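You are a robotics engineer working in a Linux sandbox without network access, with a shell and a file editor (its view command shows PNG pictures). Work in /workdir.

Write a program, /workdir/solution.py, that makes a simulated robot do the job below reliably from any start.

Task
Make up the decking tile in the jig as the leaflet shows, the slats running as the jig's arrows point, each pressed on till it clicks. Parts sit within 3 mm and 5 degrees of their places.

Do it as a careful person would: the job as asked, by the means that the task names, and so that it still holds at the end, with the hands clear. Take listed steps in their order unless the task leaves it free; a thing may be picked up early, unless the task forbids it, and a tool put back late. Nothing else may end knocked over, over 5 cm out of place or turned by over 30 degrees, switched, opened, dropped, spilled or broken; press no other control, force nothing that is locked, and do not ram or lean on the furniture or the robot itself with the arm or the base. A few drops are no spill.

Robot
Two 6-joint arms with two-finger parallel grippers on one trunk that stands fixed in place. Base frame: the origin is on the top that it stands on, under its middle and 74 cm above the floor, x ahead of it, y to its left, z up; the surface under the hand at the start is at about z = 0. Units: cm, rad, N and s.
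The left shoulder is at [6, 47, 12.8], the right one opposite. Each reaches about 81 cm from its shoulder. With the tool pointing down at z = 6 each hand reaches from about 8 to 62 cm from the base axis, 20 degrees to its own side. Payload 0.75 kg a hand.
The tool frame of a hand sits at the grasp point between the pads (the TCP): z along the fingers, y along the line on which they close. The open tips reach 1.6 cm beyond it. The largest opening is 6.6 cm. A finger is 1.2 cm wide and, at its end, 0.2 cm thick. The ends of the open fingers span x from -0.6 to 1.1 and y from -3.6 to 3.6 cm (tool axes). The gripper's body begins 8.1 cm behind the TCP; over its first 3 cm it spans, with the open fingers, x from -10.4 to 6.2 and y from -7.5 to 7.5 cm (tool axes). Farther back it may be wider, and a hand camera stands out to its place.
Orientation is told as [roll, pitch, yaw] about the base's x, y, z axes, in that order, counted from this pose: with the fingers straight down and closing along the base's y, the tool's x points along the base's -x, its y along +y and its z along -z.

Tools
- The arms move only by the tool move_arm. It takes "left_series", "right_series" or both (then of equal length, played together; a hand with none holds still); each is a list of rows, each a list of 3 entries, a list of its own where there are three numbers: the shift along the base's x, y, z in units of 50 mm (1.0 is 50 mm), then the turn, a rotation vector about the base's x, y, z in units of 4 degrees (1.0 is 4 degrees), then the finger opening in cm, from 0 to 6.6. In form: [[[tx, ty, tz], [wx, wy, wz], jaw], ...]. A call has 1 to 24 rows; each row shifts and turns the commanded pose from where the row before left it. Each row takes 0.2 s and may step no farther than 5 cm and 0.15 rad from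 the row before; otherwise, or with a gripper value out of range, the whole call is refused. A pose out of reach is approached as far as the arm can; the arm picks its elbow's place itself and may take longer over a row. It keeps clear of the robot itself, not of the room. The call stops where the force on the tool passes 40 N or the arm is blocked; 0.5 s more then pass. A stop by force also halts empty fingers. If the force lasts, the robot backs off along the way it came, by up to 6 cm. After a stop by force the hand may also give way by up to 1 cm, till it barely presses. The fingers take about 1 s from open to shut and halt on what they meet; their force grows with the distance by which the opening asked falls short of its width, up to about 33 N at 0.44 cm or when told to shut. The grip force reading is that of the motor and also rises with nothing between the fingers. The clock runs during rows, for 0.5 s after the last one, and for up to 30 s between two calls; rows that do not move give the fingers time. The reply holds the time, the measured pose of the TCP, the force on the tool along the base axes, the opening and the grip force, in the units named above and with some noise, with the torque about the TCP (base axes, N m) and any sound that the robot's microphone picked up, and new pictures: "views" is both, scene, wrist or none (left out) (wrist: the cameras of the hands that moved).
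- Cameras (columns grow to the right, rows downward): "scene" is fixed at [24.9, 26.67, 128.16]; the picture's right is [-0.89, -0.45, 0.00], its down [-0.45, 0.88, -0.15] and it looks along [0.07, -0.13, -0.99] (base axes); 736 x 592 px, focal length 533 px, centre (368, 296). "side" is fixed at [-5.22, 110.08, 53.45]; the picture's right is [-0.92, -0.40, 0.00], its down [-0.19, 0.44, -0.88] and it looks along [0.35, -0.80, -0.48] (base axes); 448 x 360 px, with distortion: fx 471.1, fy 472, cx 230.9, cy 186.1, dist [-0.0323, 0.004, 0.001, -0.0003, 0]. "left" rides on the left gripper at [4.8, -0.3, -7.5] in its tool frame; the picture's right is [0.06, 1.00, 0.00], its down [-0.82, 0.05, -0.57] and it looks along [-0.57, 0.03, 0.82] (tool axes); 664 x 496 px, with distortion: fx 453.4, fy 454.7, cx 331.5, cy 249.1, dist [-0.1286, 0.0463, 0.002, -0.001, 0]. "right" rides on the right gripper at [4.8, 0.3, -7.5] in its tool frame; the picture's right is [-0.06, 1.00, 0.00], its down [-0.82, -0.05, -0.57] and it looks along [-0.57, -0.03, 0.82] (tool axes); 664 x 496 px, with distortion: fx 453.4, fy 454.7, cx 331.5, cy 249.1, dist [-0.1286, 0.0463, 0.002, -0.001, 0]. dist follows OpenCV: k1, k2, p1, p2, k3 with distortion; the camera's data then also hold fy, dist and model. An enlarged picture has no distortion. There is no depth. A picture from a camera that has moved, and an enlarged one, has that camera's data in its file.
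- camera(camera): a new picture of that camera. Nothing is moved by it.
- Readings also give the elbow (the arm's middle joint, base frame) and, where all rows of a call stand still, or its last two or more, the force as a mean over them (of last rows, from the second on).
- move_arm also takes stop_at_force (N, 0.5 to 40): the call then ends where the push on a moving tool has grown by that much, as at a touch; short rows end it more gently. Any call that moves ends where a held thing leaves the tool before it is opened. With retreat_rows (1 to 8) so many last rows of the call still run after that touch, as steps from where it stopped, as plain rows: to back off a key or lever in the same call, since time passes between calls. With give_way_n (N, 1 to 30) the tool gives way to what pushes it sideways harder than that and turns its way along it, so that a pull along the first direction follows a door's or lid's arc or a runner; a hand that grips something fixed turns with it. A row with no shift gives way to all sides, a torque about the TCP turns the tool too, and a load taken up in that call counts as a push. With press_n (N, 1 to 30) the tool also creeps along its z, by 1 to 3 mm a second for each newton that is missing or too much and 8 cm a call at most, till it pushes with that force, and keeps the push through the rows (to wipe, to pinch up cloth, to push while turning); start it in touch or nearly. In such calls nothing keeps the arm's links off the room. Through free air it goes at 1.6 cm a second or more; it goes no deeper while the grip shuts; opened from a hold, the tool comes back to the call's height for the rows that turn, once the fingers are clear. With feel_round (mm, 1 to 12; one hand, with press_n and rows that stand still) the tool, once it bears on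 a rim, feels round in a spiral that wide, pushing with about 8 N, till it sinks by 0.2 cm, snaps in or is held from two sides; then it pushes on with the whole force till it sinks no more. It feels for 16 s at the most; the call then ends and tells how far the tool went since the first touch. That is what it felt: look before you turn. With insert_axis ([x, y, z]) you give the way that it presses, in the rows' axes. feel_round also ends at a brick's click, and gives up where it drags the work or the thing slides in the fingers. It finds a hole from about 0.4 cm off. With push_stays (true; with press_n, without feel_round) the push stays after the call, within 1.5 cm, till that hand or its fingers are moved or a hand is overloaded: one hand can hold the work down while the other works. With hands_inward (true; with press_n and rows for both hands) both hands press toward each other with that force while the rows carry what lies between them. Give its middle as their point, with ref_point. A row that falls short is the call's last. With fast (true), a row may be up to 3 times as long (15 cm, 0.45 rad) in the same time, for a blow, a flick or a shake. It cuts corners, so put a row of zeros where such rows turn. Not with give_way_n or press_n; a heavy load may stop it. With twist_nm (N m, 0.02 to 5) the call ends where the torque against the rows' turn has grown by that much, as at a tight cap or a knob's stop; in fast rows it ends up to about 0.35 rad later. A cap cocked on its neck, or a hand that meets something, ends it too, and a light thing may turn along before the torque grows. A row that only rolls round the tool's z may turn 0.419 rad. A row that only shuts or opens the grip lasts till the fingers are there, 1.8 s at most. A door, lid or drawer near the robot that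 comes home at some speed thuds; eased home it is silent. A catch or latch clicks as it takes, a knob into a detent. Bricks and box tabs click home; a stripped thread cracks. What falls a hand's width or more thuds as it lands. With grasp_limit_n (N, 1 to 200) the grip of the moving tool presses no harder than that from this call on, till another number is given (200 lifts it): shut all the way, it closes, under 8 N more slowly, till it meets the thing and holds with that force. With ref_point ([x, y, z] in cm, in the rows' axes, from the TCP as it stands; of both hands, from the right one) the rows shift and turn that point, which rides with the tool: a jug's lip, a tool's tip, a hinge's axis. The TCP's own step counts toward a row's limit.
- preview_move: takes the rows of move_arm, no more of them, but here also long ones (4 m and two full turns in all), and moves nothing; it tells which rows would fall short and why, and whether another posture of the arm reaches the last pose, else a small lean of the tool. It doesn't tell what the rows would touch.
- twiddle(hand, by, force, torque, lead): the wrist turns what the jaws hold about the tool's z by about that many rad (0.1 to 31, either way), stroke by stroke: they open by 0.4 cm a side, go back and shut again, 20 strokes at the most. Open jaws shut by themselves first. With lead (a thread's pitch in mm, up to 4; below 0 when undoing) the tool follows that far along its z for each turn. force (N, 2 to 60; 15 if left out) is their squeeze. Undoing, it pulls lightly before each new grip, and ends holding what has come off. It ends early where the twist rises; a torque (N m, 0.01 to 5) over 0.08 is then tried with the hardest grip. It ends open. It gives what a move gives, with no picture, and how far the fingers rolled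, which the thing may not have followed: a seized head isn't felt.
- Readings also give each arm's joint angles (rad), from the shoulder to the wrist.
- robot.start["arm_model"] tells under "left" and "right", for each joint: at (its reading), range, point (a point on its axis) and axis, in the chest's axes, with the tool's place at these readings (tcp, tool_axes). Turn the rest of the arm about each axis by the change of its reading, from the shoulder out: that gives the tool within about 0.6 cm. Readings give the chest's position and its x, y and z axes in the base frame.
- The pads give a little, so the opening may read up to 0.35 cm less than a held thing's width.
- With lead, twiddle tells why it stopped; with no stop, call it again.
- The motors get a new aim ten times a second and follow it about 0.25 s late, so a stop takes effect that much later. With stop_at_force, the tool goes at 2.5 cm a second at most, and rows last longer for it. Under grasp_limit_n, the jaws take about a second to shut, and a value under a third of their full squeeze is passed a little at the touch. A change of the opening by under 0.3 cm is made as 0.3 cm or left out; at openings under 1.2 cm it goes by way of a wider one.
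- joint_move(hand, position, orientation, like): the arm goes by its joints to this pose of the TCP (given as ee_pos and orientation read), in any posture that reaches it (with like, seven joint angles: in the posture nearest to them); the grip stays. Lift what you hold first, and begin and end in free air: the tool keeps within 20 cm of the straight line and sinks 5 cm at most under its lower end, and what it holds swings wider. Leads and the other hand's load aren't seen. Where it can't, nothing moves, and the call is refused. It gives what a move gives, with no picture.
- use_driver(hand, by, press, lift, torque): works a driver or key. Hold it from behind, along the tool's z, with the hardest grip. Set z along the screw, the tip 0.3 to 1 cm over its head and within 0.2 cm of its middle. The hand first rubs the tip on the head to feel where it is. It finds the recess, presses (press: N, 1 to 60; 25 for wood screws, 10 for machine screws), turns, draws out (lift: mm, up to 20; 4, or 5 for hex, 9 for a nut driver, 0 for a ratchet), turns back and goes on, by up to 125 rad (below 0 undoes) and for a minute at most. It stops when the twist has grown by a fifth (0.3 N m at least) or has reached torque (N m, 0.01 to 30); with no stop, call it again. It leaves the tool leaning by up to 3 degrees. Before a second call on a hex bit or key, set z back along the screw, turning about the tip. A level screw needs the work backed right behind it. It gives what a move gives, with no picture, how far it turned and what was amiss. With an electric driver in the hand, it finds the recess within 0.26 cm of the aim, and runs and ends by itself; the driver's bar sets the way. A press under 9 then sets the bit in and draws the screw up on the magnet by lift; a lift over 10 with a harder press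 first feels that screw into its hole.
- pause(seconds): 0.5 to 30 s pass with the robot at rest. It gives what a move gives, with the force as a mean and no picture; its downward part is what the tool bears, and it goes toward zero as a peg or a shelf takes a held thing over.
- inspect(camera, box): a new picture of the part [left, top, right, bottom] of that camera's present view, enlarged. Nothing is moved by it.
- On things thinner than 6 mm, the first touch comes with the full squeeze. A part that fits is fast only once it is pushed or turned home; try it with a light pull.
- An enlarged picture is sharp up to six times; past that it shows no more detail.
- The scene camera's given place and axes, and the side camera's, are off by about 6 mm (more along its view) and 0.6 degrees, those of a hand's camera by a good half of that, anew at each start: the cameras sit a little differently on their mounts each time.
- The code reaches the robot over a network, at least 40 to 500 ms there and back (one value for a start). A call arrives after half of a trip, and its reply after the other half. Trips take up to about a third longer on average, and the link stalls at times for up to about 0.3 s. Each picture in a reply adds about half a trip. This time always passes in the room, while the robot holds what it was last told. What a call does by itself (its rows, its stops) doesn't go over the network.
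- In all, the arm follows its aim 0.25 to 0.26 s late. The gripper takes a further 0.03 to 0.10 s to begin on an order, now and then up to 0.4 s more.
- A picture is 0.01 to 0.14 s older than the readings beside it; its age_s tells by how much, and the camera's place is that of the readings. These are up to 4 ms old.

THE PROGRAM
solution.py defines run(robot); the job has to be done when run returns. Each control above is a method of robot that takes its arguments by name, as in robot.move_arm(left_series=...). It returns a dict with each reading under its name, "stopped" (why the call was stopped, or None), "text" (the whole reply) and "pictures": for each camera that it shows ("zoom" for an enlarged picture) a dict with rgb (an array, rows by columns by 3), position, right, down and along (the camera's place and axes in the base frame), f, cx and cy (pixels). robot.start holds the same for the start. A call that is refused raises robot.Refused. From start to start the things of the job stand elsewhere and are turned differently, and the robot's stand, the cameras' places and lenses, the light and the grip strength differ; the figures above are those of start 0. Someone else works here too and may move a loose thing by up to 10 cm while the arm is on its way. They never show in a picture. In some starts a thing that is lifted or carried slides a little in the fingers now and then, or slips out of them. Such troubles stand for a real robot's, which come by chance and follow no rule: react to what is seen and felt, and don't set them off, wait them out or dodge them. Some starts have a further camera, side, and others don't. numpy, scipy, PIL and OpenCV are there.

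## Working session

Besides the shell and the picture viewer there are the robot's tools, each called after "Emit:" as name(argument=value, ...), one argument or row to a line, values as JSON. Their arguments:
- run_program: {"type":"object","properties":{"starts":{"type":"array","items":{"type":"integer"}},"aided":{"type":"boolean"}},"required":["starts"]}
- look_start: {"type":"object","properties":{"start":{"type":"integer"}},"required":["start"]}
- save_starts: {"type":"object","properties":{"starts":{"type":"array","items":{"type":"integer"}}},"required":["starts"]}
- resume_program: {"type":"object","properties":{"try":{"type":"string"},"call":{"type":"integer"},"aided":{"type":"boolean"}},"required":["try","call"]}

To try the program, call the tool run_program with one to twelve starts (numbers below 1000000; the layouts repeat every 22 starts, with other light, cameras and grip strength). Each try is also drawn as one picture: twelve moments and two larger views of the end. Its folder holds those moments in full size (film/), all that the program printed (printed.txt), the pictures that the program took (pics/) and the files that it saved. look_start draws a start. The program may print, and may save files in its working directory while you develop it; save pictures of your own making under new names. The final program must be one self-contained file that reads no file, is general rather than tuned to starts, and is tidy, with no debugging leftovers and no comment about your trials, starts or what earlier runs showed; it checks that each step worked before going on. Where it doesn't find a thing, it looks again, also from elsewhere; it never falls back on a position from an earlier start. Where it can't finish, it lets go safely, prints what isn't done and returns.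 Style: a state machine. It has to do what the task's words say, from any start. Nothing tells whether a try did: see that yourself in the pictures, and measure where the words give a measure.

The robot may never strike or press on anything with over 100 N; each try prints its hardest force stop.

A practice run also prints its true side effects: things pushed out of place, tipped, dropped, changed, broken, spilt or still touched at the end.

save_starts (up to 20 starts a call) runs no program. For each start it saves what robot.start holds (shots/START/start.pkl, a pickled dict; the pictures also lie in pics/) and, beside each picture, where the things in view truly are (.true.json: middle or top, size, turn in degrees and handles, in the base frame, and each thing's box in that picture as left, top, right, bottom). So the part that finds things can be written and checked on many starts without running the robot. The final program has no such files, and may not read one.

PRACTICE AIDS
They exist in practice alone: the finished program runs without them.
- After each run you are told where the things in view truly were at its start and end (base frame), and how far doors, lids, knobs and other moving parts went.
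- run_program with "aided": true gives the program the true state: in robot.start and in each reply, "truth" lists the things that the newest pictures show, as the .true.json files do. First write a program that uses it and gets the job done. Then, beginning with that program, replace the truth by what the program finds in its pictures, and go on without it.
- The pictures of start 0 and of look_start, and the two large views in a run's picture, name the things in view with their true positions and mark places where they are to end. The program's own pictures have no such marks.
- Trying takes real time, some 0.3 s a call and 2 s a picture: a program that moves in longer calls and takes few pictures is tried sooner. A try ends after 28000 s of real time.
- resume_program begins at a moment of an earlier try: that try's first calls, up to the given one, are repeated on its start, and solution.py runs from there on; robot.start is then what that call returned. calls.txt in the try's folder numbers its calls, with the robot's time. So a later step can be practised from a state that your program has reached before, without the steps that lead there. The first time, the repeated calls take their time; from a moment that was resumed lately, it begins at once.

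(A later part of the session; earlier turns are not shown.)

```bash
cd /workdir; cat src/10_geometry.py src/20_shapes.py
```

```text
import collections
import enum
import itertools

import cv2
import numpy as np

# ---------------------------------------------------------------- geometry (cm, rad)

DOWN = np.diag([-1.0, 1.0, -1.0])  # tool axes with the fingers straight down


def rot_x(a):
    c, s = np.cos(a), np.sin(a)
    return np.array([[1, 0, 0], [0, c, -s], [0, s, c]])


def rot_y(a):
    c, s = np.cos(a), np.sin(a)
    return np.array([[c, 0, s], [0, 1, 0], [-s, 0, c]])


def rot_z(a):
    c, s = np.cos(a), np.sin(a)
    return np.array([[c, -s, 0], [s, c, 0], [0, 0, 1]])


def rotation(vector):
    return cv2.Rodrigues(np.array(vector, float))[0]


def rotation_vector(R):
    axis = np.array([R[2, 1] - R[1, 2], R[0, 2] - R[2, 0], R[1, 0] - R[0, 1]]) / 2
    sine, cosine = np.linalg.norm(axis), (np.trace(R) - 1) / 2
    if cosine < -0.9:
        return cv2.Rodrigues(np.ascontiguousarray(R))[0].ravel()
    return axis * np.arctan2(sine, cosine) / max(sine, 1e-12)


def frame(R=np.eye(3), origin=(0, 0, 0)):
    T = np.eye(4)
    T[:3, :3], T[:3, 3] = R, origin
    return T


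def level(x, y, z, yaw=0.0):
    return frame(rot_z(yaw), (x, y, z))


def inverse(T):
    return frame(T[:3, :3].T, -T[:3, :3].T @ T[:3, 3])


def apply(T, points):
    return np.asarray(points) @ T[:3, :3].T + T[:3, 3]


def apply_each(poses, points):
    return points @ poses[..., :3, :3].swapaxes(-1, -2) + poses[..., None, :3, 3]


def nudge(T, step):
    """T shifted by step[:3] and turned by step[3:], in its own axes."""
    return T @ frame(rotation(step[3:]), step[:3])


def difference(A, B):
    """The step that nudges A onto B."""
    D = inverse(A) @ B
    return np.r_[D[:3, 3], rotation_vector(D[:3, :3])]


def shifted(T, by):
    return frame(origin=by) @ T


def raised(T, height):
    return shifted(T, (0, 0, height))


def heading(T):
    return np.arctan2(T[1, 0], T[0, 0])


def levelled(T, height):
    return level(*T[:2, 3], height, heading(T))


def lean(T):
    return np.arccos(np.clip(T[2, 2], -1, 1))


def apart(A, B):
    return np.linalg.norm(A[:2, 3] - B[:2, 3])


def wrap(angle, period=2 * np.pi):
    return (angle + period / 2) % period - period / 2


def penalty(margin, ample):
    """0 where the margin is ample, rising to 1 where there is none, and infinite beyond."""
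    return np.where(margin < 0, np.inf, np.square(1 - np.minimum(margin / ample, 1)))


def spread(shift, height, tilt, turn):
    """Covariance of a pose that is uncertain by these amounts."""
    return np.diag(np.square([shift, shift, height, tilt, tilt, turn]))


def box(x0, x1, y0, y1, z0, z1):
    """A convex solid as six rows (n, d), inside where n . p <= d."""
    return np.array([[1, 0, 0, x1], [-1, 0, 0, -x0], [0, 1, 0, y1],
                     [0, -1, 0, -y0], [0, 0, 1, z1], [0, 0, -1, -z0]], float)


def move_solids(T, solids):
    normals = solids[..., :3] @ T[:3, :3].T
    return np.concatenate([normals, (solids[..., 3] + normals @ T[:3, 3])[..., None]], -1)


def hidden(points, solids):
    """Which points lie behind one of the solids, seen from the origin."""
    if not len(solids) or not len(points):
        return np.zeros(len(points), bool)
    rate = (points @ solids[..., :3].reshape(-1, 3).T).astype('f4').reshape(len(points), -1, 6)
    rate[np.abs(rate) < 1e-9] = 1e-9
    crossing = (solids[..., 3] - 0.004).astype('f4') / rate
    enter = np.where(rate < 0, crossing, 0).max(2)
    leave = np.where(rate > 0, crossing, 1).min(2)
    return (enter < leave).any(1)


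def clearance(points, solids):
    """For each point, about how far it is outside the nearest solid."""
    outside = points @ solids[..., :3].reshape(-1, 3).T - solids[..., 3].ravel()
    return outside.reshape(len(points), -1, 6).max(2).min(1)


# ---------------------------------------------------------------- the parts and the hand

SLAT = np.array([12.0, 3.6, 1.8])
SLAT_PITCH = 4.1
MAT_HALF, MAT_THICK, MAT_CENTRE = 6.2, 1.4, 6.28
PIN_SPAN, PIN_HEIGHT, SLAT_SEAT = 4.25, 0.8, 1.5
BAR_WIDTH = 1.4
JOINER_HALF, JOINER_THICK, JOINER_HEIGHT = 2.5, 0.4, 1.8
JIG_HALF, JIG_FLOOR, RIM_HEIGHT, POCKET_DEPTH = 13.8, 1.4, 1.0, 0.5
ARROW_CENTRE = 7.23
TIP = np.array([0.34, 0.0, 1.6])  # between the fingertips, in the tool frame
TIP_HALF = 0.5
FULL_OPEN = 6.6
CORNERS = list(itertools.product((-1, 1), repeat=2))


class Shape:
    """A thing's model: points along its edges, solids for the room that it takes, and probes.

    A probe is a point just inside the outline and two just outside it, at the top and the foot.
    tint weighs log red, green and blue so that the inside exceeds the outside by 1 or more.
    symmetry is how often the thing looks the same in a full turn.
    The first so many edges (outline) run anticlockwise round a face of one colour.
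    """

    def __init__(self, step, tint=(0, 0, 0), symmetry=1, outline=0):
        self.step, self.tint, self.symmetry, self.outline = step, np.array(tint, 'f4'), symmetry, outline
        self.probes = np.zeros((0, 3, 3))
        self.points, self.directions = np.zeros((0, 3)), np.zeros((0, 3))
        self.edge, self.length = np.zeros(0, int), np.zeros(0)
        self.solids = np.zeros((0, 6, 4))

    def add(self, points, directions, length):
        count = len(points)
        self.edge = np.r_[self.edge, np.full(count, self.edge.max(initial=-1) + 1)]
        self.points = np.vstack([self.points, points])
        self.directions = np.vstack([self.directions, directions])
        self.length = np.r_[self.length, np.full(count, length / count)]

    def line(self, a, b, trim=0.15):
        a, b = np.array(a, float), np.array(b, float)
        direction = (b - a) / np.linalg.norm(b - a)
        length = np.linalg.norm(b - a) - 2 * trim
        count = max(1, round(length / self.step))
        along = trim + (np.arange(count) + 0.5) / count * length
        self.add(a + along[:, None] * direction, np.tile(direction, (count, 1)), length)

    def loop(self, corners):
        for a, b in zip(corners, corners[1:] + corners[:1]):
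            self.line(a, b)

    def rectangle(self, x0, x1, y0, y1, z):
        self.loop([(x0, y0, z), (x1, y0, z), (x1, y1, z), (x0, y1, z)])

    def circle(self, x, y, z, radius, count=10):
        a = (np.arange(count) + 0.5) * 2 * np.pi / count
        ring = np.c_[np.cos(a), np.sin(a), np.zeros(count)]
        self.add(radius * ring + (x, y, z), ring @ rot_z(np.pi / 2).T, 2 * np.pi * radius)

    def probe(self, x0, x1, y0, y1, top, counts, inset, foot=0.0):
        """Probes round a rectangle; with a negative inset it is a hole."""
        corners = np.array([(x0, y0), (x1, y0), (x1, y1), (x0, y1)], float)
        for a, b, count in zip(corners, np.roll(corners, -1, 0), counts * 2):
            out = inset * np.array([b[1] - a[1], a[0] - b[0]]) / np.linalg.norm(b - a)
            for t in (np.arange(count) + 1) / (count + 1):
                p = a + t * (b - a)
                self.probes = np.r_[self.probes, [[(*p - out, top), (*p + out, top), (*p + out, foot)]]]

    def solid(self, planes, T=np.eye(4)):
        self.solids = np.concatenate([self.solids, move_solids(T, planes[None])])

    def yaws(self):
        return np.arange(0, 2 * np.pi / self.symmetry - 0.01, np.pi / 36)

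    def face(self):
        """Points all over the upper face."""
        steps = np.arange(-10, 11) * 0.58
        grid = np.array([(x, y, self.probes[0, 0, 2] - 0.05) for x in steps for y in steps])
        return grid[clearance(grid, self.solids) < 0]

    def joined(self, other, T):
        """A copy with another shape fixed to it at T."""
        both = Shape(self.step)
        both.points = np.vstack([self.points, apply(T, other.points)])
        both.directions = np.vstack([self.directions, other.directions @ T[:3, :3].T])
        both.edge = np.r_[self.edge, other.edge + self.edge.max(initial=-1) + 1]
        both.length = np.r_[self.length, other.length]
        both.solids = np.concatenate([self.solids, move_solids(T, other.solids)])
        return both


def slat_shape(tint, size=SLAT):
    """Origin in the middle of the underside, x along the slat. Its edges are rounded."""
    shape = Shape(0.3, tint, 2, 4)
    x, y, z = size / (2, 2, 1) - 0.035
    shape.probe(-x, x, -y, y, z, (6, 4), 0.6)
    shape.rectangle(-x, x, -y, y, z)
    shape.rectangle(-x, x, -y, y, 0.035)
    for i, j in CORNERS:
        shape.line((i * x, j * y, 0), (i * x, j * y, z))
    shape.solid(box(-x, x, -y, y, 0.035, z))
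    return shape


def mat_shape():
    """Origin in the middle of the underside, x the way its slats run, y along its bar."""
    shape = Shape(0.35, (-6, -1, 3), 2)
    a, bar, rail, end = MAT_HALF, BAR_WIDTH / 2 - 0.01, 3.61, 5.21
    shape.probe(-a, a, -a, a, MAT_THICK, (4, 4), 0.5)
    shape.probe(bar, rail, -end, end, MAT_THICK, (1, 4), -0.55)
    shape.probe(-rail, -bar, -end, end, MAT_THICK, (1, 4), -0.55)
    for z in (0, MAT_THICK):
        shape.rectangle(-a, a, -a, a, z)
        shape.rectangle(bar, rail, -end, end, z)
        shape.rectangle(-rail, -bar, -end, end, z)
    for i, j in CORNERS:
        shape.circle(5.3 * i, 5.3 * j, MAT_THICK, 0.46)
    for limits in ((rail, a, -a, a), (-a, -rail, -a, a), (-a, a, end, a), (-a, a, -a, -end),
                   (-bar, bar, -a, a)):
        shape.solid(box(*limits, 0, MAT_THICK))
    for x, y in itertools.product((-PIN_SPAN, PIN_SPAN), (-SLAT_PITCH, 0, SLAT_PITCH)):
        shape.solid(box(x - 0.4, x + 0.4, y - 0.4, y + 0.4, MAT_THICK, MAT_THICK + PIN_HEIGHT))
    return shape


def joiner_shape():
    shape = Shape(0.2, (1.5, 0, -1.5), 4)
    a = JOINER_HALF - 0.02
    shape.probe(-a, a, -a, a, JOINER_THICK, (4, 4), 0.5)
    shape.rectangle(-a, a, -a, a, JOINER_THICK - 0.02)
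    shape.rectangle(-a, a, -a, a, 0)
    shape.solid(box(-a, a, -a, a, 0, JOINER_THICK - 0.02))
    for i, j in CORNERS:
        x, y = 0.95 * i, 0.95 * j
        shape.circle(x, y, JOINER_HEIGHT, 0.2, 6)
        shape.solid(box(x - 0.35, x + 0.35, y - 0.35, y + 0.35, 0, JOINER_HEIGHT - 0.2))
    return shape


def jig_shape(arrows=None):
    """Origin in the middle of the floor. arrows: for each quarter, the heading of its arrow."""
    shape = Shape(0.45, (6, 2, -8), 4)
    wall, top, rim, pocket, mouth = 12.6, 13.0, JIG_HALF - 0.02, 2.58, 2.77
    shape.probe(-wall, wall, -wall, wall, 0, (8, 8), 0.7, RIM_HEIGHT)
    shape.rectangle(-wall, wall, -wall, wall, 0)
    shape.rectangle(-pocket, pocket, -pocket, pocket, -0.26)
    for k in range(4):
        side = level(0, 0, 0, k * np.pi / 2)
        for x, z in ((wall, 0.56), (top, 0.98), (rim, 0.98)):
            shape.line(*apply(side, [(x, -12, z), (x, 12, z)]))
        for planes in (box(wall, rim, -rim, rim, -JIG_FLOOR, 0.56),
                       box(top, rim, -rim, rim, 0, 0.98),
                       box(pocket, top, -top, top, -JIG_FLOOR, -0.26),
                       box(mouth, top, -top, top, -JIG_FLOOR, 0)):
            shape.solid(planes, side)
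    shape.solid(box(-16, 16, -1.1, 1.1, -JIG_FLOOR, 0.4 - JIG_FLOOR))  # the tabs that hold it to the table
    shape.step = 0.25
    for (i, j), yaw in (arrows or {}).items():
        for end in (0, np.pi):
            arrow = level(i * ARROW_CENTRE, j * ARROW_CENTRE, 0, yaw + end)
            shape.loop(list(apply(arrow, [(2.99, 0, 0), (1.81, 0.79, 0), (1.81, -0.79, 0)])))
    return shape


def leaflet_shape():
    """Origin in the middle of its foot; it leans back along x, with a prop behind."""
    shape = Shape(1.0, (2, 2, 2))
    width, height = 21.0, 29.7
    sheet = frame(rot_y(-np.radians(60)))
    shape.loop(list(apply(sheet, [(0, -width, 0), (height, -width, 0), (height, width, 0), (0, width, 0)])))
    shape.probe(0, height, -width, width, 0, (7, 5), 0.7)
    shape.probes = apply(sheet, shape.probes)
    back = box(0, height / 2 + 1, -width, width, 0, height)
    back[1] = *sheet[:3, 2], -0.01
    shape.solid(back)
    return shape


def finger_shape(opening):
    """The outline of the fingers as the hand's camera sees it, in the tool frame."""
    shape = Shape(0.15)
    for side in (-1, 1):
        front = TIP + (TIP_HALF, side * opening / 2, 0)
        back = TIP + (-TIP_HALF, side * opening / 2, 0)
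        outer = front + (0, side * 0.15, 0)
        shape.line(front, back, 0.1)
        shape.line(outer, outer + 2.5 * np.array([0.23, side * 0.375, -1]))
        shape.line(back, back + 3.5 * np.array([-0.281, side * 0.063, -1]))
    return shape


def finger_solids(opening, margin=0.12):
    """Solids round the fingers and their knuckles, in the tool frame."""
    solids = []
    for side in (-1, 1):
        inner = opening / 2
        solids.append([[0, 0, 1, TIP[2] + margin], [0, 0, -1, 7],
                       [1, 0, 0.23, TIP[0] + TIP_HALF + 0.23 * TIP[2] + margin],
                       [-1, 0, 0.29, TIP_HALF - TIP[0] + 0.29 * TIP[2] + margin],
                       [0, -side, -0.06, margin - inner - 0.06 * TIP[2]],
                       [0, side, 0.38, inner + 0.17 + 0.38 * TIP[2] + margin]])
        solids.append(box(-2, 2.3, *sorted((side * (inner + 0.4), side * 9)), -7, -3.2))
    return np.array(solids, float)


def finger_hull(opening, levels=(0, 1, 2.2, 4)):
    """Points on the outside of the fingers, so far behind their tips, in the tool frame."""
    return np.array([TIP + (x, side * (opening / 2 + y), -back)
                     for back in levels for side in (-1, 1)
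                     for x in (-TIP_HALF - 0.28 * back, TIP_HALF + 0.23 * back)
                     for y in (0, 0.17 + 0.375 * back)])


def body_hull():
    """Points on the outside of the gripper's body and its camera, in the tool frame."""
    xs, ys = np.linspace(-10.4, 6.2, 6), np.linspace(-7.5, 7.5, 5)
    face = [(x, y, -8.1) for x in xs for y in ys if x in xs[[0, -1]] or y in ys[[0, -1]]]
    back = [(x, y, -12) for x in xs[[0, -1]] for y in ys[::2]]
    camera = [(x, y, z) for x, z in ((3.1, -8.1), (6.5, -6.3), (7.8, -8.2)) for y in (-2.1, 0, 2.1)]
    knuckles = [(x, y, -4.5) for x in (-2, 2.3) for y in (-5.5, 5.5)]
    return np.array(face + back + camera + knuckles)


def hand_pose(tip, yaw=0.0, pitch=0.0):
    """The tool with its fingertips at tip. At yaw 0 it closes along y and its camera looks along x;
    a negative pitch lays it back so that the fingers point that way too."""
    return frame(rot_z(yaw) @ rot_y(pitch) @ DOWN, tip) @ frame(origin=-TIP)


def hand_over(point, yaw, pitch):
    """The same, with the lowest edge of the fingertips at the height of the point."""
    return raised(hand_pose(point, yaw, pitch), TIP_HALF * abs(np.sin(pitch)))


class Kind:
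    """One kind of part: its model and how it is gripped and let go.

    width is what the fingers grip, opening how far they open before and after.
    Heights are over its place: hover clears its neighbours, and ready what it is set down on.
    leeway is how far along x, y and z it may seem to be off and still lie in its place.
    """

    def __init__(self, name, shape, count, width, opening, squeeze, tip_height, yaw,
                 pitches, offsets, hover, ready, leeway):
        self.name, self.shape, self.count = name, shape, count
        self.width, self.opening, self.squeeze, self.tip_height = width, opening, squeeze, tip_height
        self.hover, self.ready, self.leeway = hover, ready, leeway
        self.upright, self.on_back, self.on_side = self, None, None
        self.turns = np.array([level(0, 0, 0, 2 * np.pi * k / shape.symmetry) for k in range(shape.symmetry)])
        self.underside = shape.points[shape.points[:, 2] < 0.1][::6]
        grips = [(np.radians(pitch), side * offset) for pitch in pitches for offset in offsets
                 for side in (-1, 1) if side * pitch >= 0 and (offset or side * (pitch or 1) > 0)]
        self.grips = np.array([level(0, 0, 0, yaw) @ hand_over((offset, 0, tip_height), 0, pitch)
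                               for pitch, offset in grips])
        self.awkward = np.array([0.3 * (pitch / 0.55) ** 2 + 0.05 * offset ** 2 for pitch, offset in grips])


class Upset(Kind):
    """A slat that lies the wrong way up. It is set on one edge at a free spot, so that it tips back.

    tipping is its pose as it is let go, from the one in which it is to land.
    """

    def __init__(self, upright, size, tipping, **handling):
        super().__init__(upright.name, slat_shape(upright.shape.tint, size), 0, size[1], size[1] + 1.7,
                         200, yaw=0, hover=1.5, ready=0, leeway=0, **handling)
        self.upright, self.tipping = upright, tipping


def slat_kind(name, tint, count, tip_height, ready):
    kind = Kind(name, slat_shape(tint), count, width=SLAT[1], opening=5.0, squeeze=200, tip_height=tip_height,
                yaw=0, pitches=(20, 10, 0, -10, -20, -30, -38, -44), offsets=(0, 1.5, 3, 4.5),
                hover=2.7, ready=ready, leeway=(0.45, 0.4, 0.58))
    x, y, z = SLAT / (2, 2, 1)
    on_end = frame(rot_y(-np.radians(72)), (-x, 0, 0)) @ frame(rot_x(np.pi), (x, 0, z))
    on_edge = frame(rot_x(np.radians(52)), (0, -y, 0)) @ frame(rot_x(-np.pi / 2), (0, 0, z / 2))
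    kind.on_back = Upset(kind, SLAT, on_end, tip_height=0.3, pitches=(0, -20, -30, -38, -44), offsets=(0, 3, 4))
    kind.on_side = Upset(kind, SLAT[[0, 2, 1]], on_edge, tip_height=2.5, pitches=(15, 0, -15, -30, -40), offsets=(0, 3))
    return kind


BODY_HULL = body_hull()
JOINER = Kind('joiner', joiner_shape(), 1, width=2 * JOINER_HALF, opening=6.4, squeeze=15,
              tip_height=0.08, yaw=0, pitches=(10, 0, -10, -20, -30), offsets=(0, 1),
              hover=3.0, ready=0.85, leeway=(0.3, 0.3, 0.4))
MAT = Kind('mat', mat_shape(), 4, width=BAR_WIDTH, opening=3.8, squeeze=200,
           tip_height=0.3, yaw=np.pi / 2, pitches=(20, 10, 0, -10, -20, -30, -38), offsets=(0, 1.5, 3),
           hover=3.2, ready=1.7, leeway=(0.45, 0.45, 0.55))
PALE = slat_kind('pale slat', (-5, 9, -1), 4, tip_height=0.35, ready=0.8)
DARK = slat_kind('dark slat', (6, -5, -1.5), 8, tip_height=0.75, ready=1.15)  # let go just above its neighbours
KINDS = JOINER, MAT, PALE, DARK  # in the leaflet's order
```

```bash
cd /workdir; cat src/60_planner.py
```

```text
# ---------------------------------------------------------------- planning

class Terrain:
    """Height maps of what stands on the table: exact, with a tight margin, and with a wide one.

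    Tall things get the wide margin in both.
    """

    CELL, CORNER, SIZE = 0.25, np.array([-30.0, -95.0]), np.array([500, 760])

    def __init__(self, shoulders, low, tall, margin):
        self.exact, high = self.draw(low), self.draw(tall)
        posts = [((0, 0), 3, 4.8), ((0, 0), 99, 2.6)]  # the mast, then the arms' bases
        for shoulder in shoulders:
            posts += [(shoulder[:2], 1.5, 10), (shoulder[:2], 18, 9.3)]
        for centre, height, radius in posts:
            cv2.circle(high, self.cell(np.array(centre))[::-1].tolist(), int(radius / self.CELL), height, -1)
        high = self.widen(high, margin)
        self.tight = np.maximum(self.widen(self.exact, self.CELL), high)
        self.wide = np.maximum(self.widen(self.exact, margin), high)

    def cell(self, points):
        return np.clip(((points[..., :2] - self.CORNER) / self.CELL + 0.5).astype(int), 0, self.SIZE - 1)

    def widen(self, heights, margin):
        size = 2 * round(margin / self.CELL) + 1
        return cv2.dilate(heights, cv2.getStructuringElement(cv2.MORPH_ELLIPSE, (size, size)))

    def draw(self, bodies):
        heights = np.zeros(self.SIZE, 'f4')
        for body in bodies:
            outline, solids = apply(body.pose, body.shape.points), body.solids().astype('f4')
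            (i0, j0), (i1, j1) = self.cell(outline.min(0) - 2), self.cell(outline.max(0) + 2)
            xy = (np.mgrid[i0:i1, j0:j1].transpose(1, 2, 0) * self.CELL + self.CORNER).astype('f4')
            for planes in solids:
                slope = np.where(np.abs(planes[:, 2]) < 1e-6, 1e-6, planes[:, 2])
                z = (planes[:, 3] - xy @ planes[:, :2].T) / slope
                top, bottom = z[..., slope > 0].min(-1), z[..., slope < 0].max(-1)
                heights[i0:i1, j0:j1] = np.maximum(heights[i0:i1, j0:j1], np.where(top > bottom, top, 0))
        return heights

    def height(self, layer, points):
        cells = self.cell(points)
        return layer[cells[..., 0], cells[..., 1]]

    def gap(self, layer, poses, hull):
        """For each pose, the least height of the hull's points over the layer."""
        points = apply_each(poses, hull)
        return (points[..., 2] - self.height(layer, points)).min(-1)

    def free_spots(self, underside, symmetry):
        """Poses on the table at which a part has room."""
        yaws = np.arange(0, 2 * np.pi / symmetry - 0.01, np.pi / 8)
        spots = np.tile(np.array([level(0, 0, 0, yaw) for yaw in yaws]), (24, 37, 1, 1, 1))
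        spots[..., :2, 3] = np.mgrid[5:65:2.5, -45:46:2.5].transpose(1, 2, 0)[:, :, None]
        spots = spots.reshape(-1, 4, 4)
        return spots[self.gap(self.wide, spots, underside) > -0.1]

    def strain(self, arm, tools, lift, opening=None):
        """The cost of each pose of the tool, with room to lift it; infinite where it can't be had.

        The fingers are minded if their opening is given.
        """
        reach, play, mast = np.minimum(arm.chain.margins(tools), arm.chain.margins(raised(tools, lift)))
        cost = penalty(reach - 0.7, 4.5) + 0.5 * penalty(play - 0.1, 0.25) + 0.5 * penalty(mast, 3)
        free = np.isfinite(cost)
        poses = tools[free]
        crowding = (0.5 * penalty(self.gap(self.tight, poses, BODY_HULL) - 0.3, 1.5)
                    + 0.3 * (self.gap(self.wide, poses, BODY_HULL) < 0))
        if opening is not None:
            crowding += np.where(self.gap(self.tight, poses, finger_hull(opening - 0.6)) < -0.05, np.inf, 0)
            crowding += 0.6 * (self.gap(self.tight, poses, finger_hull(opening + 0.3)) < -0.05)
        cost[free] += crowding
        return cost

    def route(self, arm, target, hull):
        """Readings that take the tool to the target, if need be by way of an upright pose; or None."""
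        chain, start = arm.chain, arm.tool()
        waist = chain.joints(np.array([start, target]))[:, 0].mean().clip(-0.9, 0.9)
        upright = hand_pose((*(chain.shoulder + 30 * rot_z(waist)[:, 0])[:2], 16), waist)
        for stops in ((start, target), (start, upright, target)):
            legs = [self.leg(chain, A, B, hull) for A, B in zip(stops, stops[1:])]
            if all(legs):
                return [arm.joints(T) for leg in legs for T in leg]
        return None

    def leg(self, chain, origin, target, hull):
        """Poses of the tool from the origin to the target, low over what is in the way; or None."""

        def describe(T):
            x, y, _ = chain.wrist(T)
            waist, yaw = np.arctan2(y, x), heading(T @ frame(DOWN))
            tilt = rotation_vector(rot_z(-yaw) @ T[:3, :3] @ DOWN)
            return np.r_[waist, np.hypot(x, y), apply(T, TIP)[2], wrap(yaw - waist), tilt]

        def compose(waist, radius, height, yaw, *tilt):
            R = rot_z(waist + yaw) @ rotation(tilt) @ DOWN
            x, y, _ = chain.shoulder + radius * rot_z(waist)[:, 0] + chain.hand * R[:, 2]
            return frame(R, (x, y, height - R[2] @ TIP))

        start, end = describe(origin), describe(target)
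        change = np.abs(end - start)
        length = np.hypot(change[0] * max(start[1], end[1]), change[1]) + 12 * change[3:].sum()
        t = np.linspace(0, 1, int(length / 3) + 3)
        distance = np.abs(t - t[:, None]) * max(length, 3)
        ceiling = np.maximum(self.wide, MAT_THICK + PIN_HEIGHT)  # a part may have been moved anywhere
        best, least = None, np.inf
        for (early, late), tuck, arch in itertools.product(((0, 1), (0, 0.5), (0.5, 1)), (0, 4, 10, 20), (0, 8)):
            turn = np.clip((t - early) / (late - early), 0, 1)
            way = start + (end - start) * np.c_[t, t, t, turn, turn, turn, turn]
            way[:, 1:3] += np.sin(np.pi * t)[:, None] * (-tuck, arch)
            poses = np.array([compose(*station) for station in way])
            need = np.maximum(1.2 - self.gap(ceiling, poses, hull), 0)
            need[[0, -1]] = np.maximum(-self.gap(self.tight, poses[[0, -1]], hull), 0).clip(0, 2)
            lift = (need - 0.7 * distance).max(1)
            poses[:, 2, 3] += lift
            reach, play, mast = np.array(chain.margins(poses))[:, 1:-1].min(1)
            cost = (0.02 * tuck + 0.1 * arch + 0.05 * (late - early < 1) + 0.1 * lift.max()
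                    + penalty(reach - 0.4, 1.5) + penalty(play - 0.04, 0.2) + penalty(mast, 2))
            if cost < least:
                best, least = [*poses, target], cost
        return best

    def viewpoints(self, arm, point, distances):
        """The poses of the tool from which its camera looks at the point, the easiest first."""
        tools = []
        for yaw, pitch, distance in itertools.product(np.arange(16) * np.pi / 8, (-0.35, 0, 0.3), distances):
            camera = hand_pose((0, 0, 0), yaw, pitch) @ arm.seat
            tools.append(shifted(camera, point - distance * camera[:3, 2] - camera[:3, 3]) @ inverse(arm.seat))
        tools = np.array(tools)
        cost = self.strain(arm, tools, 2) + penalty(self.gap(self.wide, tools, finger_hull(FULL_OPEN)) - 4, 2)
        order = np.argsort(cost)
        return list(tools[order[cost[order] < 1]])


class Planner:
    """How parts of one kind get to their places, if need be by way of free spots on the table."""

    LIFT = 2.6

    def __init__(self, terrain, arms, kind, places):
        self.terrain, self.arms, self.kind = terrain, arms, kind
        self.spots = terrain.free_spots(kind.underside, kind.shape.symmetry)
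        if kind is kind.upright:
            self.goals = np.array([place.pose for place in places])
            self.surcharges = np.array([place.surcharge for place in places])
        else:  # its goal is to be tipped over, where it has ample room to land and is easy to fetch again
            landings = terrain.free_spots(kind.upright.underside * (1.4, 1.8, 1), 1)[::5]
            self.goals = landings @ kind.tipping
            self.surcharges = np.repeat(Planner(terrain, arms, kind.upright, places).hardship(landings)[:, None], 2, 1)
        at_spots = np.array([self.on_table(arm, self.spots, kind.grips).min(1) + kind.awkward for arm in arms])
        at_goals = np.array([self.at_goals(arm, kind.grips).min(1) + 3 * kind.awkward for arm in arms])
        self.holding = at_goals.min(1)  # for each arm and grip, the cost of getting a held part home
        for _ in range(2):
            self.from_spots = 1 + (at_spots + self.holding[:, None]).min((0, 2))
            self.holding = np.minimum(self.holding, (1.5 * at_spots + self.from_spots[:, None]).min(1, initial=np.inf))

    def tools(self, poses, grips):
        """The tool's poses, by pose of the part, turn of its symmetry, and grip."""
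        return poses[:, None, None] @ self.kind.turns[:, None] @ grips

    def on_table(self, arm, poses, grips, fingers=True):
        return self.terrain.strain(arm, self.tools(poses, grips), self.LIFT, self.kind.opening if fingers else None)

    def at_goals(self, arm, grips):
        cost = self.terrain.strain(arm, self.tools(self.goals, grips), self.kind.hover)
        return 2 * cost + self.surcharges[:, self.arms.index(arm), None, None]

    def fetching(self, poses, fingers=True):
        """The cost of getting a part home from each pose, by pose, arm, turn and grip."""
        cost = np.stack([self.on_table(arm, poses, self.kind.grips, fingers) for arm in self.arms], 1)
        return cost + self.kind.awkward + self.holding[:, None]

    def pick(self, pose, surcharge, fingers):
        """The best way to take up a part at this pose: (cost, arm, turn, number of the grip)."""
        cost = self.fetching(pose[None], fingers)[0] + surcharge[:, None]
        side, turn, grip = np.unravel_index(cost.argmin(), cost.shape)
        return cost.min(), self.arms[side], self.kind.turns[turn], grip

    def deliver(self, arm, grip, origin, awkward):
        """Where a part that is held so goes next, the best first: (number of the goal or None, pose)."""
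        at_goals = self.at_goals(arm, grip[None])[..., 0] + 3 * awkward
        on_table = 1.5 * (self.on_table(arm, self.spots, grip[None])[..., 0] + awkward)
        poses = np.concatenate([self.goals, self.spots])[:, None] @ self.kind.turns
        cost = np.concatenate([at_goals, on_table + np.minimum(self.from_spots, 50)[:, None]])
        cost += 0.002 * np.linalg.norm(poses[..., :2, 3] - origin[:2, 3], axis=-1) - 0.03 * poses[..., :2, 0] @ origin[:2, 0]
        best = np.unravel_index(np.argsort(cost, None)[:12], cost.shape)
        return [(i if i < len(self.goals) else None, poses[i, j]) for i, j in zip(*best) if np.isfinite(cost[i, j])]

    def hardship(self, poses):
        """For each pose of a part, the cost of fetching it, or else more the farther it is out of reach."""
        reach, play, mast = np.stack([arm.chain.margins(self.tools(poses, self.kind.grips)) for arm in self.arms], 2)
        lack = np.maximum(2 - reach, 0) + 6 * np.maximum(0.2 - play, 0) + np.maximum(-mast, 0)
        distance = np.min([np.linalg.norm(poses[:, :3, 3] - arm.chain.shoulder, axis=1) for arm in self.arms], 0)
        return np.minimum(self.fetching(poses).min((1, 2, 3)), 12) + lack.min((1, 2, 3)) + 2 * np.maximum(distance - 64, 0)

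    def pushes(self, pose):
        """Ways to push a part across the table: (point of contact, normal there, direction, length, outcome)."""
        terrain, underside = self.terrain, self.kind.underside
        gyration = np.square(underside).sum(1).mean()
        overlap = min(terrain.gap(terrain.tight, pose, underside), 0) - 0.1
        for (inside, outside, _), slant in itertools.product(apply(pose, self.kind.shape.probes), (-0.65, -0.3, 0, 0.3, 0.65)):
            contact, normal = (inside + outside) / 2, (inside - outside) / np.linalg.norm(inside - outside)
            direction, moved = rot_z(slant) @ normal, pose
            for length in range(1, 8):
                point = contact + (length - 1) * direction
                lever = (point - moved[:3, 3]) * (1, 1, 0)
                turn = np.cross(lever, direction)[2] / (gyration + lever @ lever)
                moved, slant = level(*(point + direction), turn) @ shifted(moved, -point), slant - turn
                if abs(slant) > 0.95 or terrain.gap(terrain.tight, moved, underside) < overlap:
                    break
                if length in (2, 4, 7):
                    yield contact, normal, direction, length, moved

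    def stroke(self, pose, terrain, attempt):
        """The best push with shut fingers on a part that can't be gripped: (arm, from, to), or None.

        terrain shows the part, while the planner's own leaves it out. Each attempt differs a little.
        """
        run_up, variety = 0.8 + 0.25 * (attempt % 3), np.random.default_rng(attempt)
        top = self.kind.shape.probes[0, 0, 2]
        ways = list(itertools.product(np.arange(24) * np.pi / 12, np.radians((30, 0, -25, -38, -46, -52, -56)), (0.25, 0.55)))
        hands = np.array([hand_over((0, 0, pose[2, 3] + share * top), yaw, pitch) for yaw, pitch, share in ways])
        awkward = np.array([pitch ** 2 + share for _, pitch, share in ways]) + 0.3 * variety.random(len(ways))
        fingers = apply_each(hands, finger_hull(0, np.arange(0, 5, 0.25)))
        pushes, solids = list(self.pushes(pose)), move_solids(pose, self.kind.shape.solids)
        hardship = self.hardship(np.array([pose] + [push[-1] for push in pushes]))
        best, least = None, np.inf
        for gain, (contact, normal, direction, length, _) in sorted(zip(hardship[0] - hardship[1:], pushes),
                                                                   key=lambda option: -option[0]):
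            if gain < max(0.1, -least):
                break
            tangent = np.cross(normal, (0, 0, 1))
            face, beside = (apply(pose, self.kind.underside) - contact) @ tangent, fingers @ tangent
            facing = (fingers[..., 2] < contact[2]) & (beside > face.min()) & (beside < face.max())
            foremost = np.where(facing, fingers @ normal, -np.inf).argmax(1)
            touch = (contact - fingers[np.arange(len(hands)), foremost]) * (1, 1, 0)
            sunk = -clearance((fingers + touch[:, None]).reshape(-1, 3), solids).reshape(len(hands), -1).min(1)
            start = hands.copy()
            start[:, :3, 3] += touch - run_up * direction
            middle, end = (shifted(start, (run_up + length) * direction * share) for share in (0.5, 1))
            for arm in self.arms:
                cost = (terrain.strain(arm, start, 1.6, 1.2) + self.terrain.strain(arm, middle, 0, 1.2)
                        + self.terrain.strain(arm, end, 1.6, 1.2)) / 3 + awkward + penalty(0.45 - sunk, 0.4) - gain
                if cost.min() < least:
                    best, least = (arm, start[cost.argmin()], end[cost.argmin()]), cost.min()
        return best
```

```bash
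cd /workdir; cat src/80_job.py
```

```text
# ---------------------------------------------------------------- the job

State = enum.Enum('State', 'FIND_JIG CALIBRATE SURVEY SEARCH PLAN PUSH APPROACH GRIP CARRY SET_DOWN PUT_BACK '
                           'SEAT CHECK PRESS FIRM_UP FINISH DONE')
PICTURE = dict(rest=2, views='wrist')  # ends a move with a picture taken at rest


def backed_off(tool, height):
    """The tool drawn back along its fingers till they are that much higher, unless they lie flat."""
    return tool @ frame(origin=(0, 0, height / min(tool[2, 2], -0.7)))


class Job:
    """A state machine: each state is a method that does one step, checks it and returns the next state."""

    MOST_MOVES = 80

    def __init__(self, robot):
        self.robot, self.world = robot, World(robot)
        self.moves = self.searches = self.strokes = self.refusals = 0
        self.trouble = ''
        self.arm = self.part = self.place = self.places = self.planner = None
        self.turn = self.number = self.spot = None

    def step(self, state):
        try:
            return getattr(self, state.name.lower())()
        except self.robot.Refused as refusal:
            self.refusals += 1
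            self.trouble = f'the robot refused a call ({refusal})'
            for arm in self.world.arms:
                arm.restart()
            if self.refusals > 6:
                return self.report()
            if self.world.having('held'):
                return State.PUT_BACK
            return State.SURVEY if self.refusals < 4 and self.moves else State.FINISH

    # ---- what the states share

    def move(self, arm, target, margin=1.5, **options):
        """Take the tool to the target over what is in the way."""
        hull = [BODY_HULL, finger_hull(max(arm.jaw, arm.opening))]
        hull += [apply(part.state, part.kind.underside) for part in self.world.having('held') if part.holder is arm]
        stations = self.world.terrain(margin).route(arm, target, np.vstack(hull))
        return stations is not None and arm.travel(stations, **options)

    def park(self):
        """Take both hands to the sides, out of the scene camera's view."""
        for arm in self.world.arms:
            waist = np.sign(arm.chain.shoulder[1]) * np.radians(60)
            home = hand_pose((*(arm.chain.shoulder + 21 * rot_z(waist)[:, 0])[:2], 22), waist)
            for _ in range(3):
                if apart(arm.tool(), home) < 5 or self.move(arm, home):
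                    break
                arm.line(backed_off(arm.tool(), 5))

    def use(self, arm):
        if arm is not self.arm:
            self.park()
        self.arm = arm

    def make_planner(self, terrain):
        return Planner(terrain, self.world.arms, self.part.kind, self.places)

    def give_up(self, trouble):
        self.trouble = trouble
        return State.FINISH

    def blame_grip(self):
        self.part.surcharge[self.world.arms.index(self.arm), self.number] += 0.8
        self.part.surcharge += 0.25

    def blame_place(self):
        self.place.surcharge[self.world.arms.index(self.arm)] += 0.4

    def lost(self):
        """The part isn't where it should be: look for it."""
        self.part.lose()
        self.searches = 0
        return State.SURVEY

    def holding(self):
        return abs(self.arm.opening - self.part.kind.width + 0.1) < 0.5

    def dropped(self):
        self.part.lose()
        self.arm.line(raised(self.arm.tool(), 2))
        return self.lost()

    def look_at_held(self, view):
        """Check how the part sits in the fingers. A small difference is left to the earlier measure."""
        world, part = self.world, self.part
        saved, before = world.belief.save(), part.state
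        pivot = np.r_[0, 0, 0, part.state[1, :3]]  # a part that slides sinks, and turns about the line of the grip
        world.belief.loosen(part.index, spread(0.06, 0.55, 0.015, 0.012) + 0.04 ** 2 * np.outer(pivot, pivot))
        seen = world.fit(view, self.arm, [part], 0.5)
        slide = np.abs(difference(before, part.state))
        if not seen or (slide[:3].max() < 0.2 and slide[3:].max() < 0.03):
            world.belief.restore(saved)
            world.belief.loosen(part.index, spread(0.02, 0.02, 0.004, 0.003))
            world.fit(view, self.arm, [part], 0.5, seek=False)
        return seen

    def look_at_work(self, view):
        world = self.world
        return world.fit(view, self.arm, [world.jig] + world.having('seated'), 0.4)

    def line_up(self, height, slack):
        """Bring the held part exactly over its place. Returns whether it is still held."""
        if self.holding():
            view = self.arm.view()
            self.look_at_held(view)
            self.look_at_work(view)
            self.arm.settle(raised(self.goal(), height), self.part.state,
                            slack * np.array((0.08, 0.08, 0.15, 0.02, 0.015, 0.012)), 4)
        return self.holding()

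    def lower(self, height, **options):
        self.arm.line(raised(self.goal(), height) @ inverse(self.part.state), step=0.7, touching=True, **options)

    def ease_in(self):
        """Put the held mat down on the jig's floor; if it catches on something, feel for the way in."""
        def down():
            return self.part.pose[2, 3] - self.goal()[2, 3] < 0.5

        self.lower(0.9)
        self.arm.push_down(4, 5)
        if not down():
            self.arm.push_down(8, 3, feel_round=4)
        self.arm.follow([self.arm.q], touching=True)
        return down()

    def goal(self):
        return self.spot if self.place is None else self.place.pose @ self.turn

    def let_go(self, **options):
        """Open the fingers and draw them back; the part is taken to lie where it was held."""
        pose = self.part.pose
        self.arm.grip(self.part.kind.opening)
        self.part.lies(pose, False)
        self.arm.line(backed_off(self.arm.tool(), 3.2), **options)

    def gripping_pose(self):
        """Where the tool takes hold of the part. One that lies on other things is gripped as deep as they allow."""
        part, kind = self.part, self.part.kind
        if not part.perched:
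            return part.pose @ self.turn @ kind.grips[self.number]
        tool = levelled(part.pose @ level(0, 0, 1), part.pose[2, 3]) @ self.turn @ kind.grips[self.number]
        terrain = self.world.terrain(without=[part])
        room = min(terrain.gap(terrain.tight, tool, finger_hull(opening, (0, 0.5, 1, 2)))
                   for opening in (kind.opening, kind.width + 0.4))
        return raised(tool, max(min(kind.tip_height, 0.15) - room, 0.1 - kind.tip_height))

    def squared(self):
        """The pose of the part once the closing fingers have set it square between them."""
        tool, grip = self.arm.tool(), self.turn @ self.part.kind.grips[self.number]
        held = inverse(tool) @ self.part.pose
        middle = apply(held, apply(grip, TIP))
        turn = rotation(np.cross(held[:3, :3] @ grip[:3, 1], (0, 1, 0)))
        return tool @ frame(turn, middle * (1, 0, 1)) @ shifted(held, -middle)

    def press_on(self, place, forces):
        """Press on the middle of the slat in this place with the fingertips. Returns whether it has clicked."""
        top, terrain = apply(place.pose, (0, 0, SLAT[2] + 0.9)), self.world.terrain()
        angles = list(itertools.product(np.arange(16) * np.pi / 8, np.radians((20, 10, 0, -10, -20, -30, -40))))
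        tools = np.array([hand_over(top, yaw, pitch) for yaw, pitch in angles])
        cost = np.array([terrain.strain(arm, tools, 4) + 2 * np.square(angles)[:, 1] + 3 * (arm is not self.arm)
                         + 0.05 * np.abs(arm.chain.joints(tools) - arm.q).sum(1) for arm in self.world.arms])
        side, way = np.unravel_index(cost.argmin(), cost.shape)
        arm, tool = self.world.arms[side], tools[way]
        if not self.arm.clicked:
            self.use(arm)
            arm.jaw, arm.clicked = 1.5, False
        for force in forces:
            if self.arm.clicked or not self.move(arm, raised(tool, 1)):
                break
            arm.line(raised(tool, -0.5), touching=True)
            arm.push_down(force, 10)
            arm.line(raised(tool, 3), step=1.3)
        clicked, self.arm.clicked = self.arm.clicked, False
        return clicked

    def accept(self, place):
        """The part lies in this place: a slat is still to be pressed on."""
        self.place = place
        if place.base is not self.world.jig:
            return State.PRESS
        self.world.fill(place, self.part)
        return State.SURVEY

    # ---- the states

    def find_jig(self):
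        world = self.world
        for _ in range(3):
            self.park()
            view = world.scene()
            world.find_leaflet(view)
            if world.find_fixture(view, world.camera, world.jig, JIG_FLOOR, TABLE, np.radians(np.arange(-45, 45, 5))):
                arrows = world.read_arrows(view, world.camera)
                if arrows:
                    world.lay_out(arrows)
                    return State.CALIBRATE
        return self.give_up('the jig and its arrows were not found')

    def calibrate(self):
        """Look at the jig from several sides, to learn where the hands and the cameras truly are."""
        world = self.world
        world.jig.put(world.jig.pose, spread(1.4, 0.04, 0.002, 0.015))
        fingers = Body(world.belief, None, np.eye(4), FIXED)
        for arm in world.arms:
            tools = world.terrain(3.5).viewpoints(arm, world.jig.pose[:3, 3], (22, 30))
            taken, good, fingers_seen = [], 0, False
            while tools and good < 5 and len(taken) < 9:
                joints = arm.chain.joints(np.array(tools)) * (2, 2, 2, 1, 1, 0.5)
                novelty = [min((np.linalg.norm(q - other) for other in taken), default=0) for q in joints]
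                taken.append(joints[np.argmax(novelty)])
                if not self.move(arm, tools.pop(np.argmax(novelty)), 3.5, **PICTURE):
                    continue
                view = arm.view()
                if not fingers_seen:
                    masks, view.masks = view.masks, view.masks[:0]
                    fingers.shape, fingers.holder = finger_shape(arm.opening), arm
                    fingers_seen = world.fit(view, arm, [fingers], 0.6)
                    view.masks = masks
                good += world.fit(view, arm, [world.jig], 0.6) > 0
            self.park()
            if good < 2:
                return self.give_up(f'the {arm.side} hand camera does not make out the jig')
        world.jig.put(world.jig.pose, FIXED)
        world.camera.put(world.camera.pose, spread(0.6, 1.0, 0.011, 0.011))
        world.fit(world.scene(), world.camera, [world.jig], 0.5)
        world.camera.put(world.camera.pose, FIXED)
        return State.SURVEY

    def survey(self):
        world = self.world
        if not world.places:
            return State.FIRM_UP
        self.park()
        view = world.scene()
        world.tidy = world.tidy or view
        world.find_leaflet(view)
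        world.confirm(view)
        if world.having('lost'):
            world.discover(view, world.camera, TABLE)
        for part in world.having('lost'):
            if part.tone is not None:
                world.discover_fallen(view, part)
        in_the_way = any(part.perched for part in world.having('loose'))
        return State.SEARCH if world.having('lost') and not self.searches and not in_the_way else State.PLAN

    def search(self):
        """Look for lost parts with the hands' cameras, first where they were last."""
        world = self.world
        self.searches += 1
        points = [np.array([x, y, 0.0]) for x in (8, 35, 60) for y in (-56, -28, 0, 28, 56)]
        points.sort(key=lambda point: np.linalg.norm(point - world.having('lost')[0].pose[:3, 3]))
        for point in [world.having('lost')[0].pose[:3, 3]] + points:
            arm = min(world.arms, key=lambda arm: np.linalg.norm(arm.chain.shoulder - point))
            self.use(arm)
            arm.jaw = FULL_OPEN
            tools = world.terrain().viewpoints(arm, point, (34, 40))
            if tools and self.move(arm, tools[0], **PICTURE):
                x, y, _ = point
                world.discover(arm.view(), arm, (x - 20, x + 20, y - 20, y + 20), 0.25)
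            if not world.having('lost'):
                break
        self.park()
        return State.PLAN

    def plan(self):
        """Choose the part, the arm and the grip for the next step of the leaflet."""
        world = self.world
        self.moves += 1
        if self.moves > self.MOST_MOVES:
            return self.give_up('too many attempts failed')
        kind = min((place.kind for place in world.places), key=KINDS.index)
        self.places = [place for place in world.places if place.kind is kind]
        parts = [part for part in world.having('loose') if part.kind.upright is kind]
        if not parts:
            return State.SEARCH if self.searches < 2 else self.give_up(f'a {kind.name} was not found')
        parts = [part for part in parts if part.perched or part.kind is not kind][:1] or parts
        self.part = parts[0]
        self.planner = self.make_planner(world.terrain())
        picks = [self.planner.pick(part.pose, part.surcharge, not part.perched) for part in parts]
        self.part, (cost, arm, self.turn, self.number) = min(zip(parts, picks), key=lambda option: option[1][0])
        if not np.isfinite(cost) or self.part.surcharge.min() > 0.9:
            return State.PUSH
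        self.use(arm)
        return State.APPROACH

    def push(self):
        """Push a part that can't be gripped toward where it can."""
        world, part = self.world, self.part
        self.strokes += 1
        part.surcharge *= 0
        stroke = self.make_planner(world.terrain(without=[part])).stroke(part.pose, world.terrain(), self.strokes)
        if stroke is None:
            return State.SURVEY if self.strokes % 4 else self.give_up(f'a {part.kind.name} is out of reach')
        arm, start, end = stroke
        self.use(arm)
        arm.jaw = 0.0
        if self.move(arm, raised(start, Planner.LIFT)):
            arm.line(raised(start, 0.3), touching=True)
            arm.settle(start, np.eye(4), (0.25, 0.25, 0.2, 0.04, 0.04, 0.04), 2)
            arm.line(end, step=0.6, touching=True, rest=1)
            back = (start - end)[:3, 3]
            arm.line(raised(shifted(arm.tool(), 0.7 * back / np.linalg.norm(back)), Planner.LIFT))
        return self.lost()

    def approach(self):
        """Bring the open hand over the part and look at it."""
        arm, part, world = self.arm, self.part, self.world
        planned, tool = part.kind, self.gripping_pose()
        arm.jaw = part.kind.opening
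        height = 2.8 if not (part.perched or part.strayed) else 8 if part.surcharge.any() and self.moves % 2 else 4.5
        if not self.move(arm, backed_off(tool, height / -tool[2, 2]), **PICTURE):
            self.blame_grip()
            return State.SURVEY
        view = arm.view()
        if part.perched:
            self.look_at_work(view)
        seen = world.examine(view, arm, part)
        if part.kind is not planned:
            return State.PLAN
        if not seen or any(other.coincides(part.pose, 1.5) and abs(other.pose[2, 3] - part.pose[2, 3]) < 0.9
                           for other in world.having('seated', 'clicked') if other.kind is part.kind):
            self.blame_grip()
            return self.lost()
        place = world.place_under(part)
        return self.accept(place) if place and not part.pressed else State.GRIP

    def grip(self):
        arm, part, kind = self.arm, self.part, self.part.kind
        tool = self.gripping_pose()
        arm.line(backed_off(tool, 2.2))
        down = arm.line(backed_off(tool, 0.15), step=0.7, touching=True)
        if down and arm.tool()[2, 3] - tool[2, 3] < 0.75:
            arm.settle(tool, np.eye(4), (0.3, 0.15, 0.07, 0.025, 0.025, 0.03), 3)
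            arm.grip(0, grasp_limit_n=kind.squeeze, views='wrist')
        part.pressed = False
        if not down or arm.jaw or not self.holding():
            self.blame_grip()
            arm.grip(kind.opening)
            arm.line(backed_off(arm.tool(), 3))
            return State.PLAN if part.perched else self.lost()
        part.put(self.squared(), PERCHED / 4 if part.perched else FIXED)
        self.world.belief.loosen(part.index, spread(0.1, 0.02, 0.005, 0.03))
        self.world.fit(arm.view(), arm, [part], 0.5)
        part.status = 'held'
        part.put(inverse(arm.tool()) @ part.pose, spread(0.06, 0.04, 0.015, 0.008), arm)
        arm.line(raised(arm.tool(), Planner.LIFT), step=1.4)
        return State.CARRY

    def carry(self):
        """Take the part over its place, or over a free spot from which it can be passed on."""
        arm, part = self.arm, self.part
        grip = inverse(part.state)
        for number, pose in self.planner.deliver(arm, grip, part.pose, part.kind.awkward[self.number]):
            arrived = self.holding() and self.move(arm, raised(pose, part.kind.hover) @ grip, **PICTURE)
            if not self.holding():
                return self.dropped()
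            if arrived and (number is None or part.kind is not part.kind.upright):
                self.place, self.spot = None, pose
                return State.SET_DOWN
            if arrived:
                self.place, self.turn = self.places[number], inverse(self.planner.goals[number]) @ pose
                return State.SEAT
        self.blame_grip()
        return State.PUT_BACK

    def set_down(self):
        arm, part = self.arm, self.part
        self.look_at_held(arm.view())
        self.lower(0.1, rest=1)
        if not self.holding():
            return self.dropped()
        self.let_go()
        if lean(self.spot) > 0.1:  # it has tipped over
            return self.lost()
        part.lies(levelled(part.pose, 0), False)
        return State.SURVEY

    def put_back(self):
        """Put the held part down on whatever is under it."""
        arm, part, terrain = self.arm, self.part, self.world.terrain()
        arm.line(raised(arm.tool(), 0.1 - terrain.gap(terrain.tight, part.pose, part.kind.underside)), touching=True)
        self.let_go()
        return self.lost()

    def seat(self):
        """Line the part up over its place by the hand's camera, lower it and let go."""
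        kind = self.part.kind
        self.world.forget_play()
        self.arm.clicked = False
        if not self.line_up(kind.hover, 2.5):
            return self.dropped()
        for _ in range(3):
            self.lower(kind.ready, **PICTURE)
            if not self.line_up(kind.ready, 1):
                return self.dropped()
            if kind is not MAT or self.ease_in():
                break
        self.let_go(**PICTURE)
        return State.CHECK

    def check(self):
        """See whether the part lies in its place; if not, it is taken up again."""
        arm, part, world = self.arm, self.part, self.world
        view = arm.view()
        self.look_at_work(view)
        seen = world.refit(view, arm, part, raised(self.goal(), 0.15), spread(0.25, 0.35, 0.05, 0.035), 0.5)
        if seen and world.place_under(part) is self.place:
            return self.accept(self.place)
        self.blame_place()
        part.perched = True
        return State.PLAN

    def press(self):
        """Press the slat on till it clicks; if it doesn't, it is taken up again."""
        if not self.press_on(self.place, (26, 30, 30)):
            self.blame_place()
            self.part.perched = self.part.pressed = True
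            return State.PLAN
        self.world.fill(self.place, self.part)
        return State.SURVEY

    def firm_up(self):
        """Press once more on the slats near which something was heard to come loose."""
        pops = [pop for arm in self.world.arms for pop in arm.pops]
        for part in self.world.having('clicked'):
            if any(apart(part.pose, pop) < 10 for pop in pops):
                self.press_on(part.place, (28,))
        return State.FINISH

    def finish(self):
        self.park()
        return self.report()

    def report(self):
        missing = collections.Counter(part.kind.name for part in self.world.having('lost', 'loose', 'held'))
        if missing:
            print(f'Not done, since {self.trouble}. Still to be fitted:',
                  ', '.join(f'{count} x {name}' for name, count in missing.items()))
        else:
            print('The tile is made up, and every slat has clicked.')
        return State.DONE


def run(robot):
    job, state = Job(robot), State.FIND_JIG
    while state is not State.DONE:
        state = job.step(state)
```

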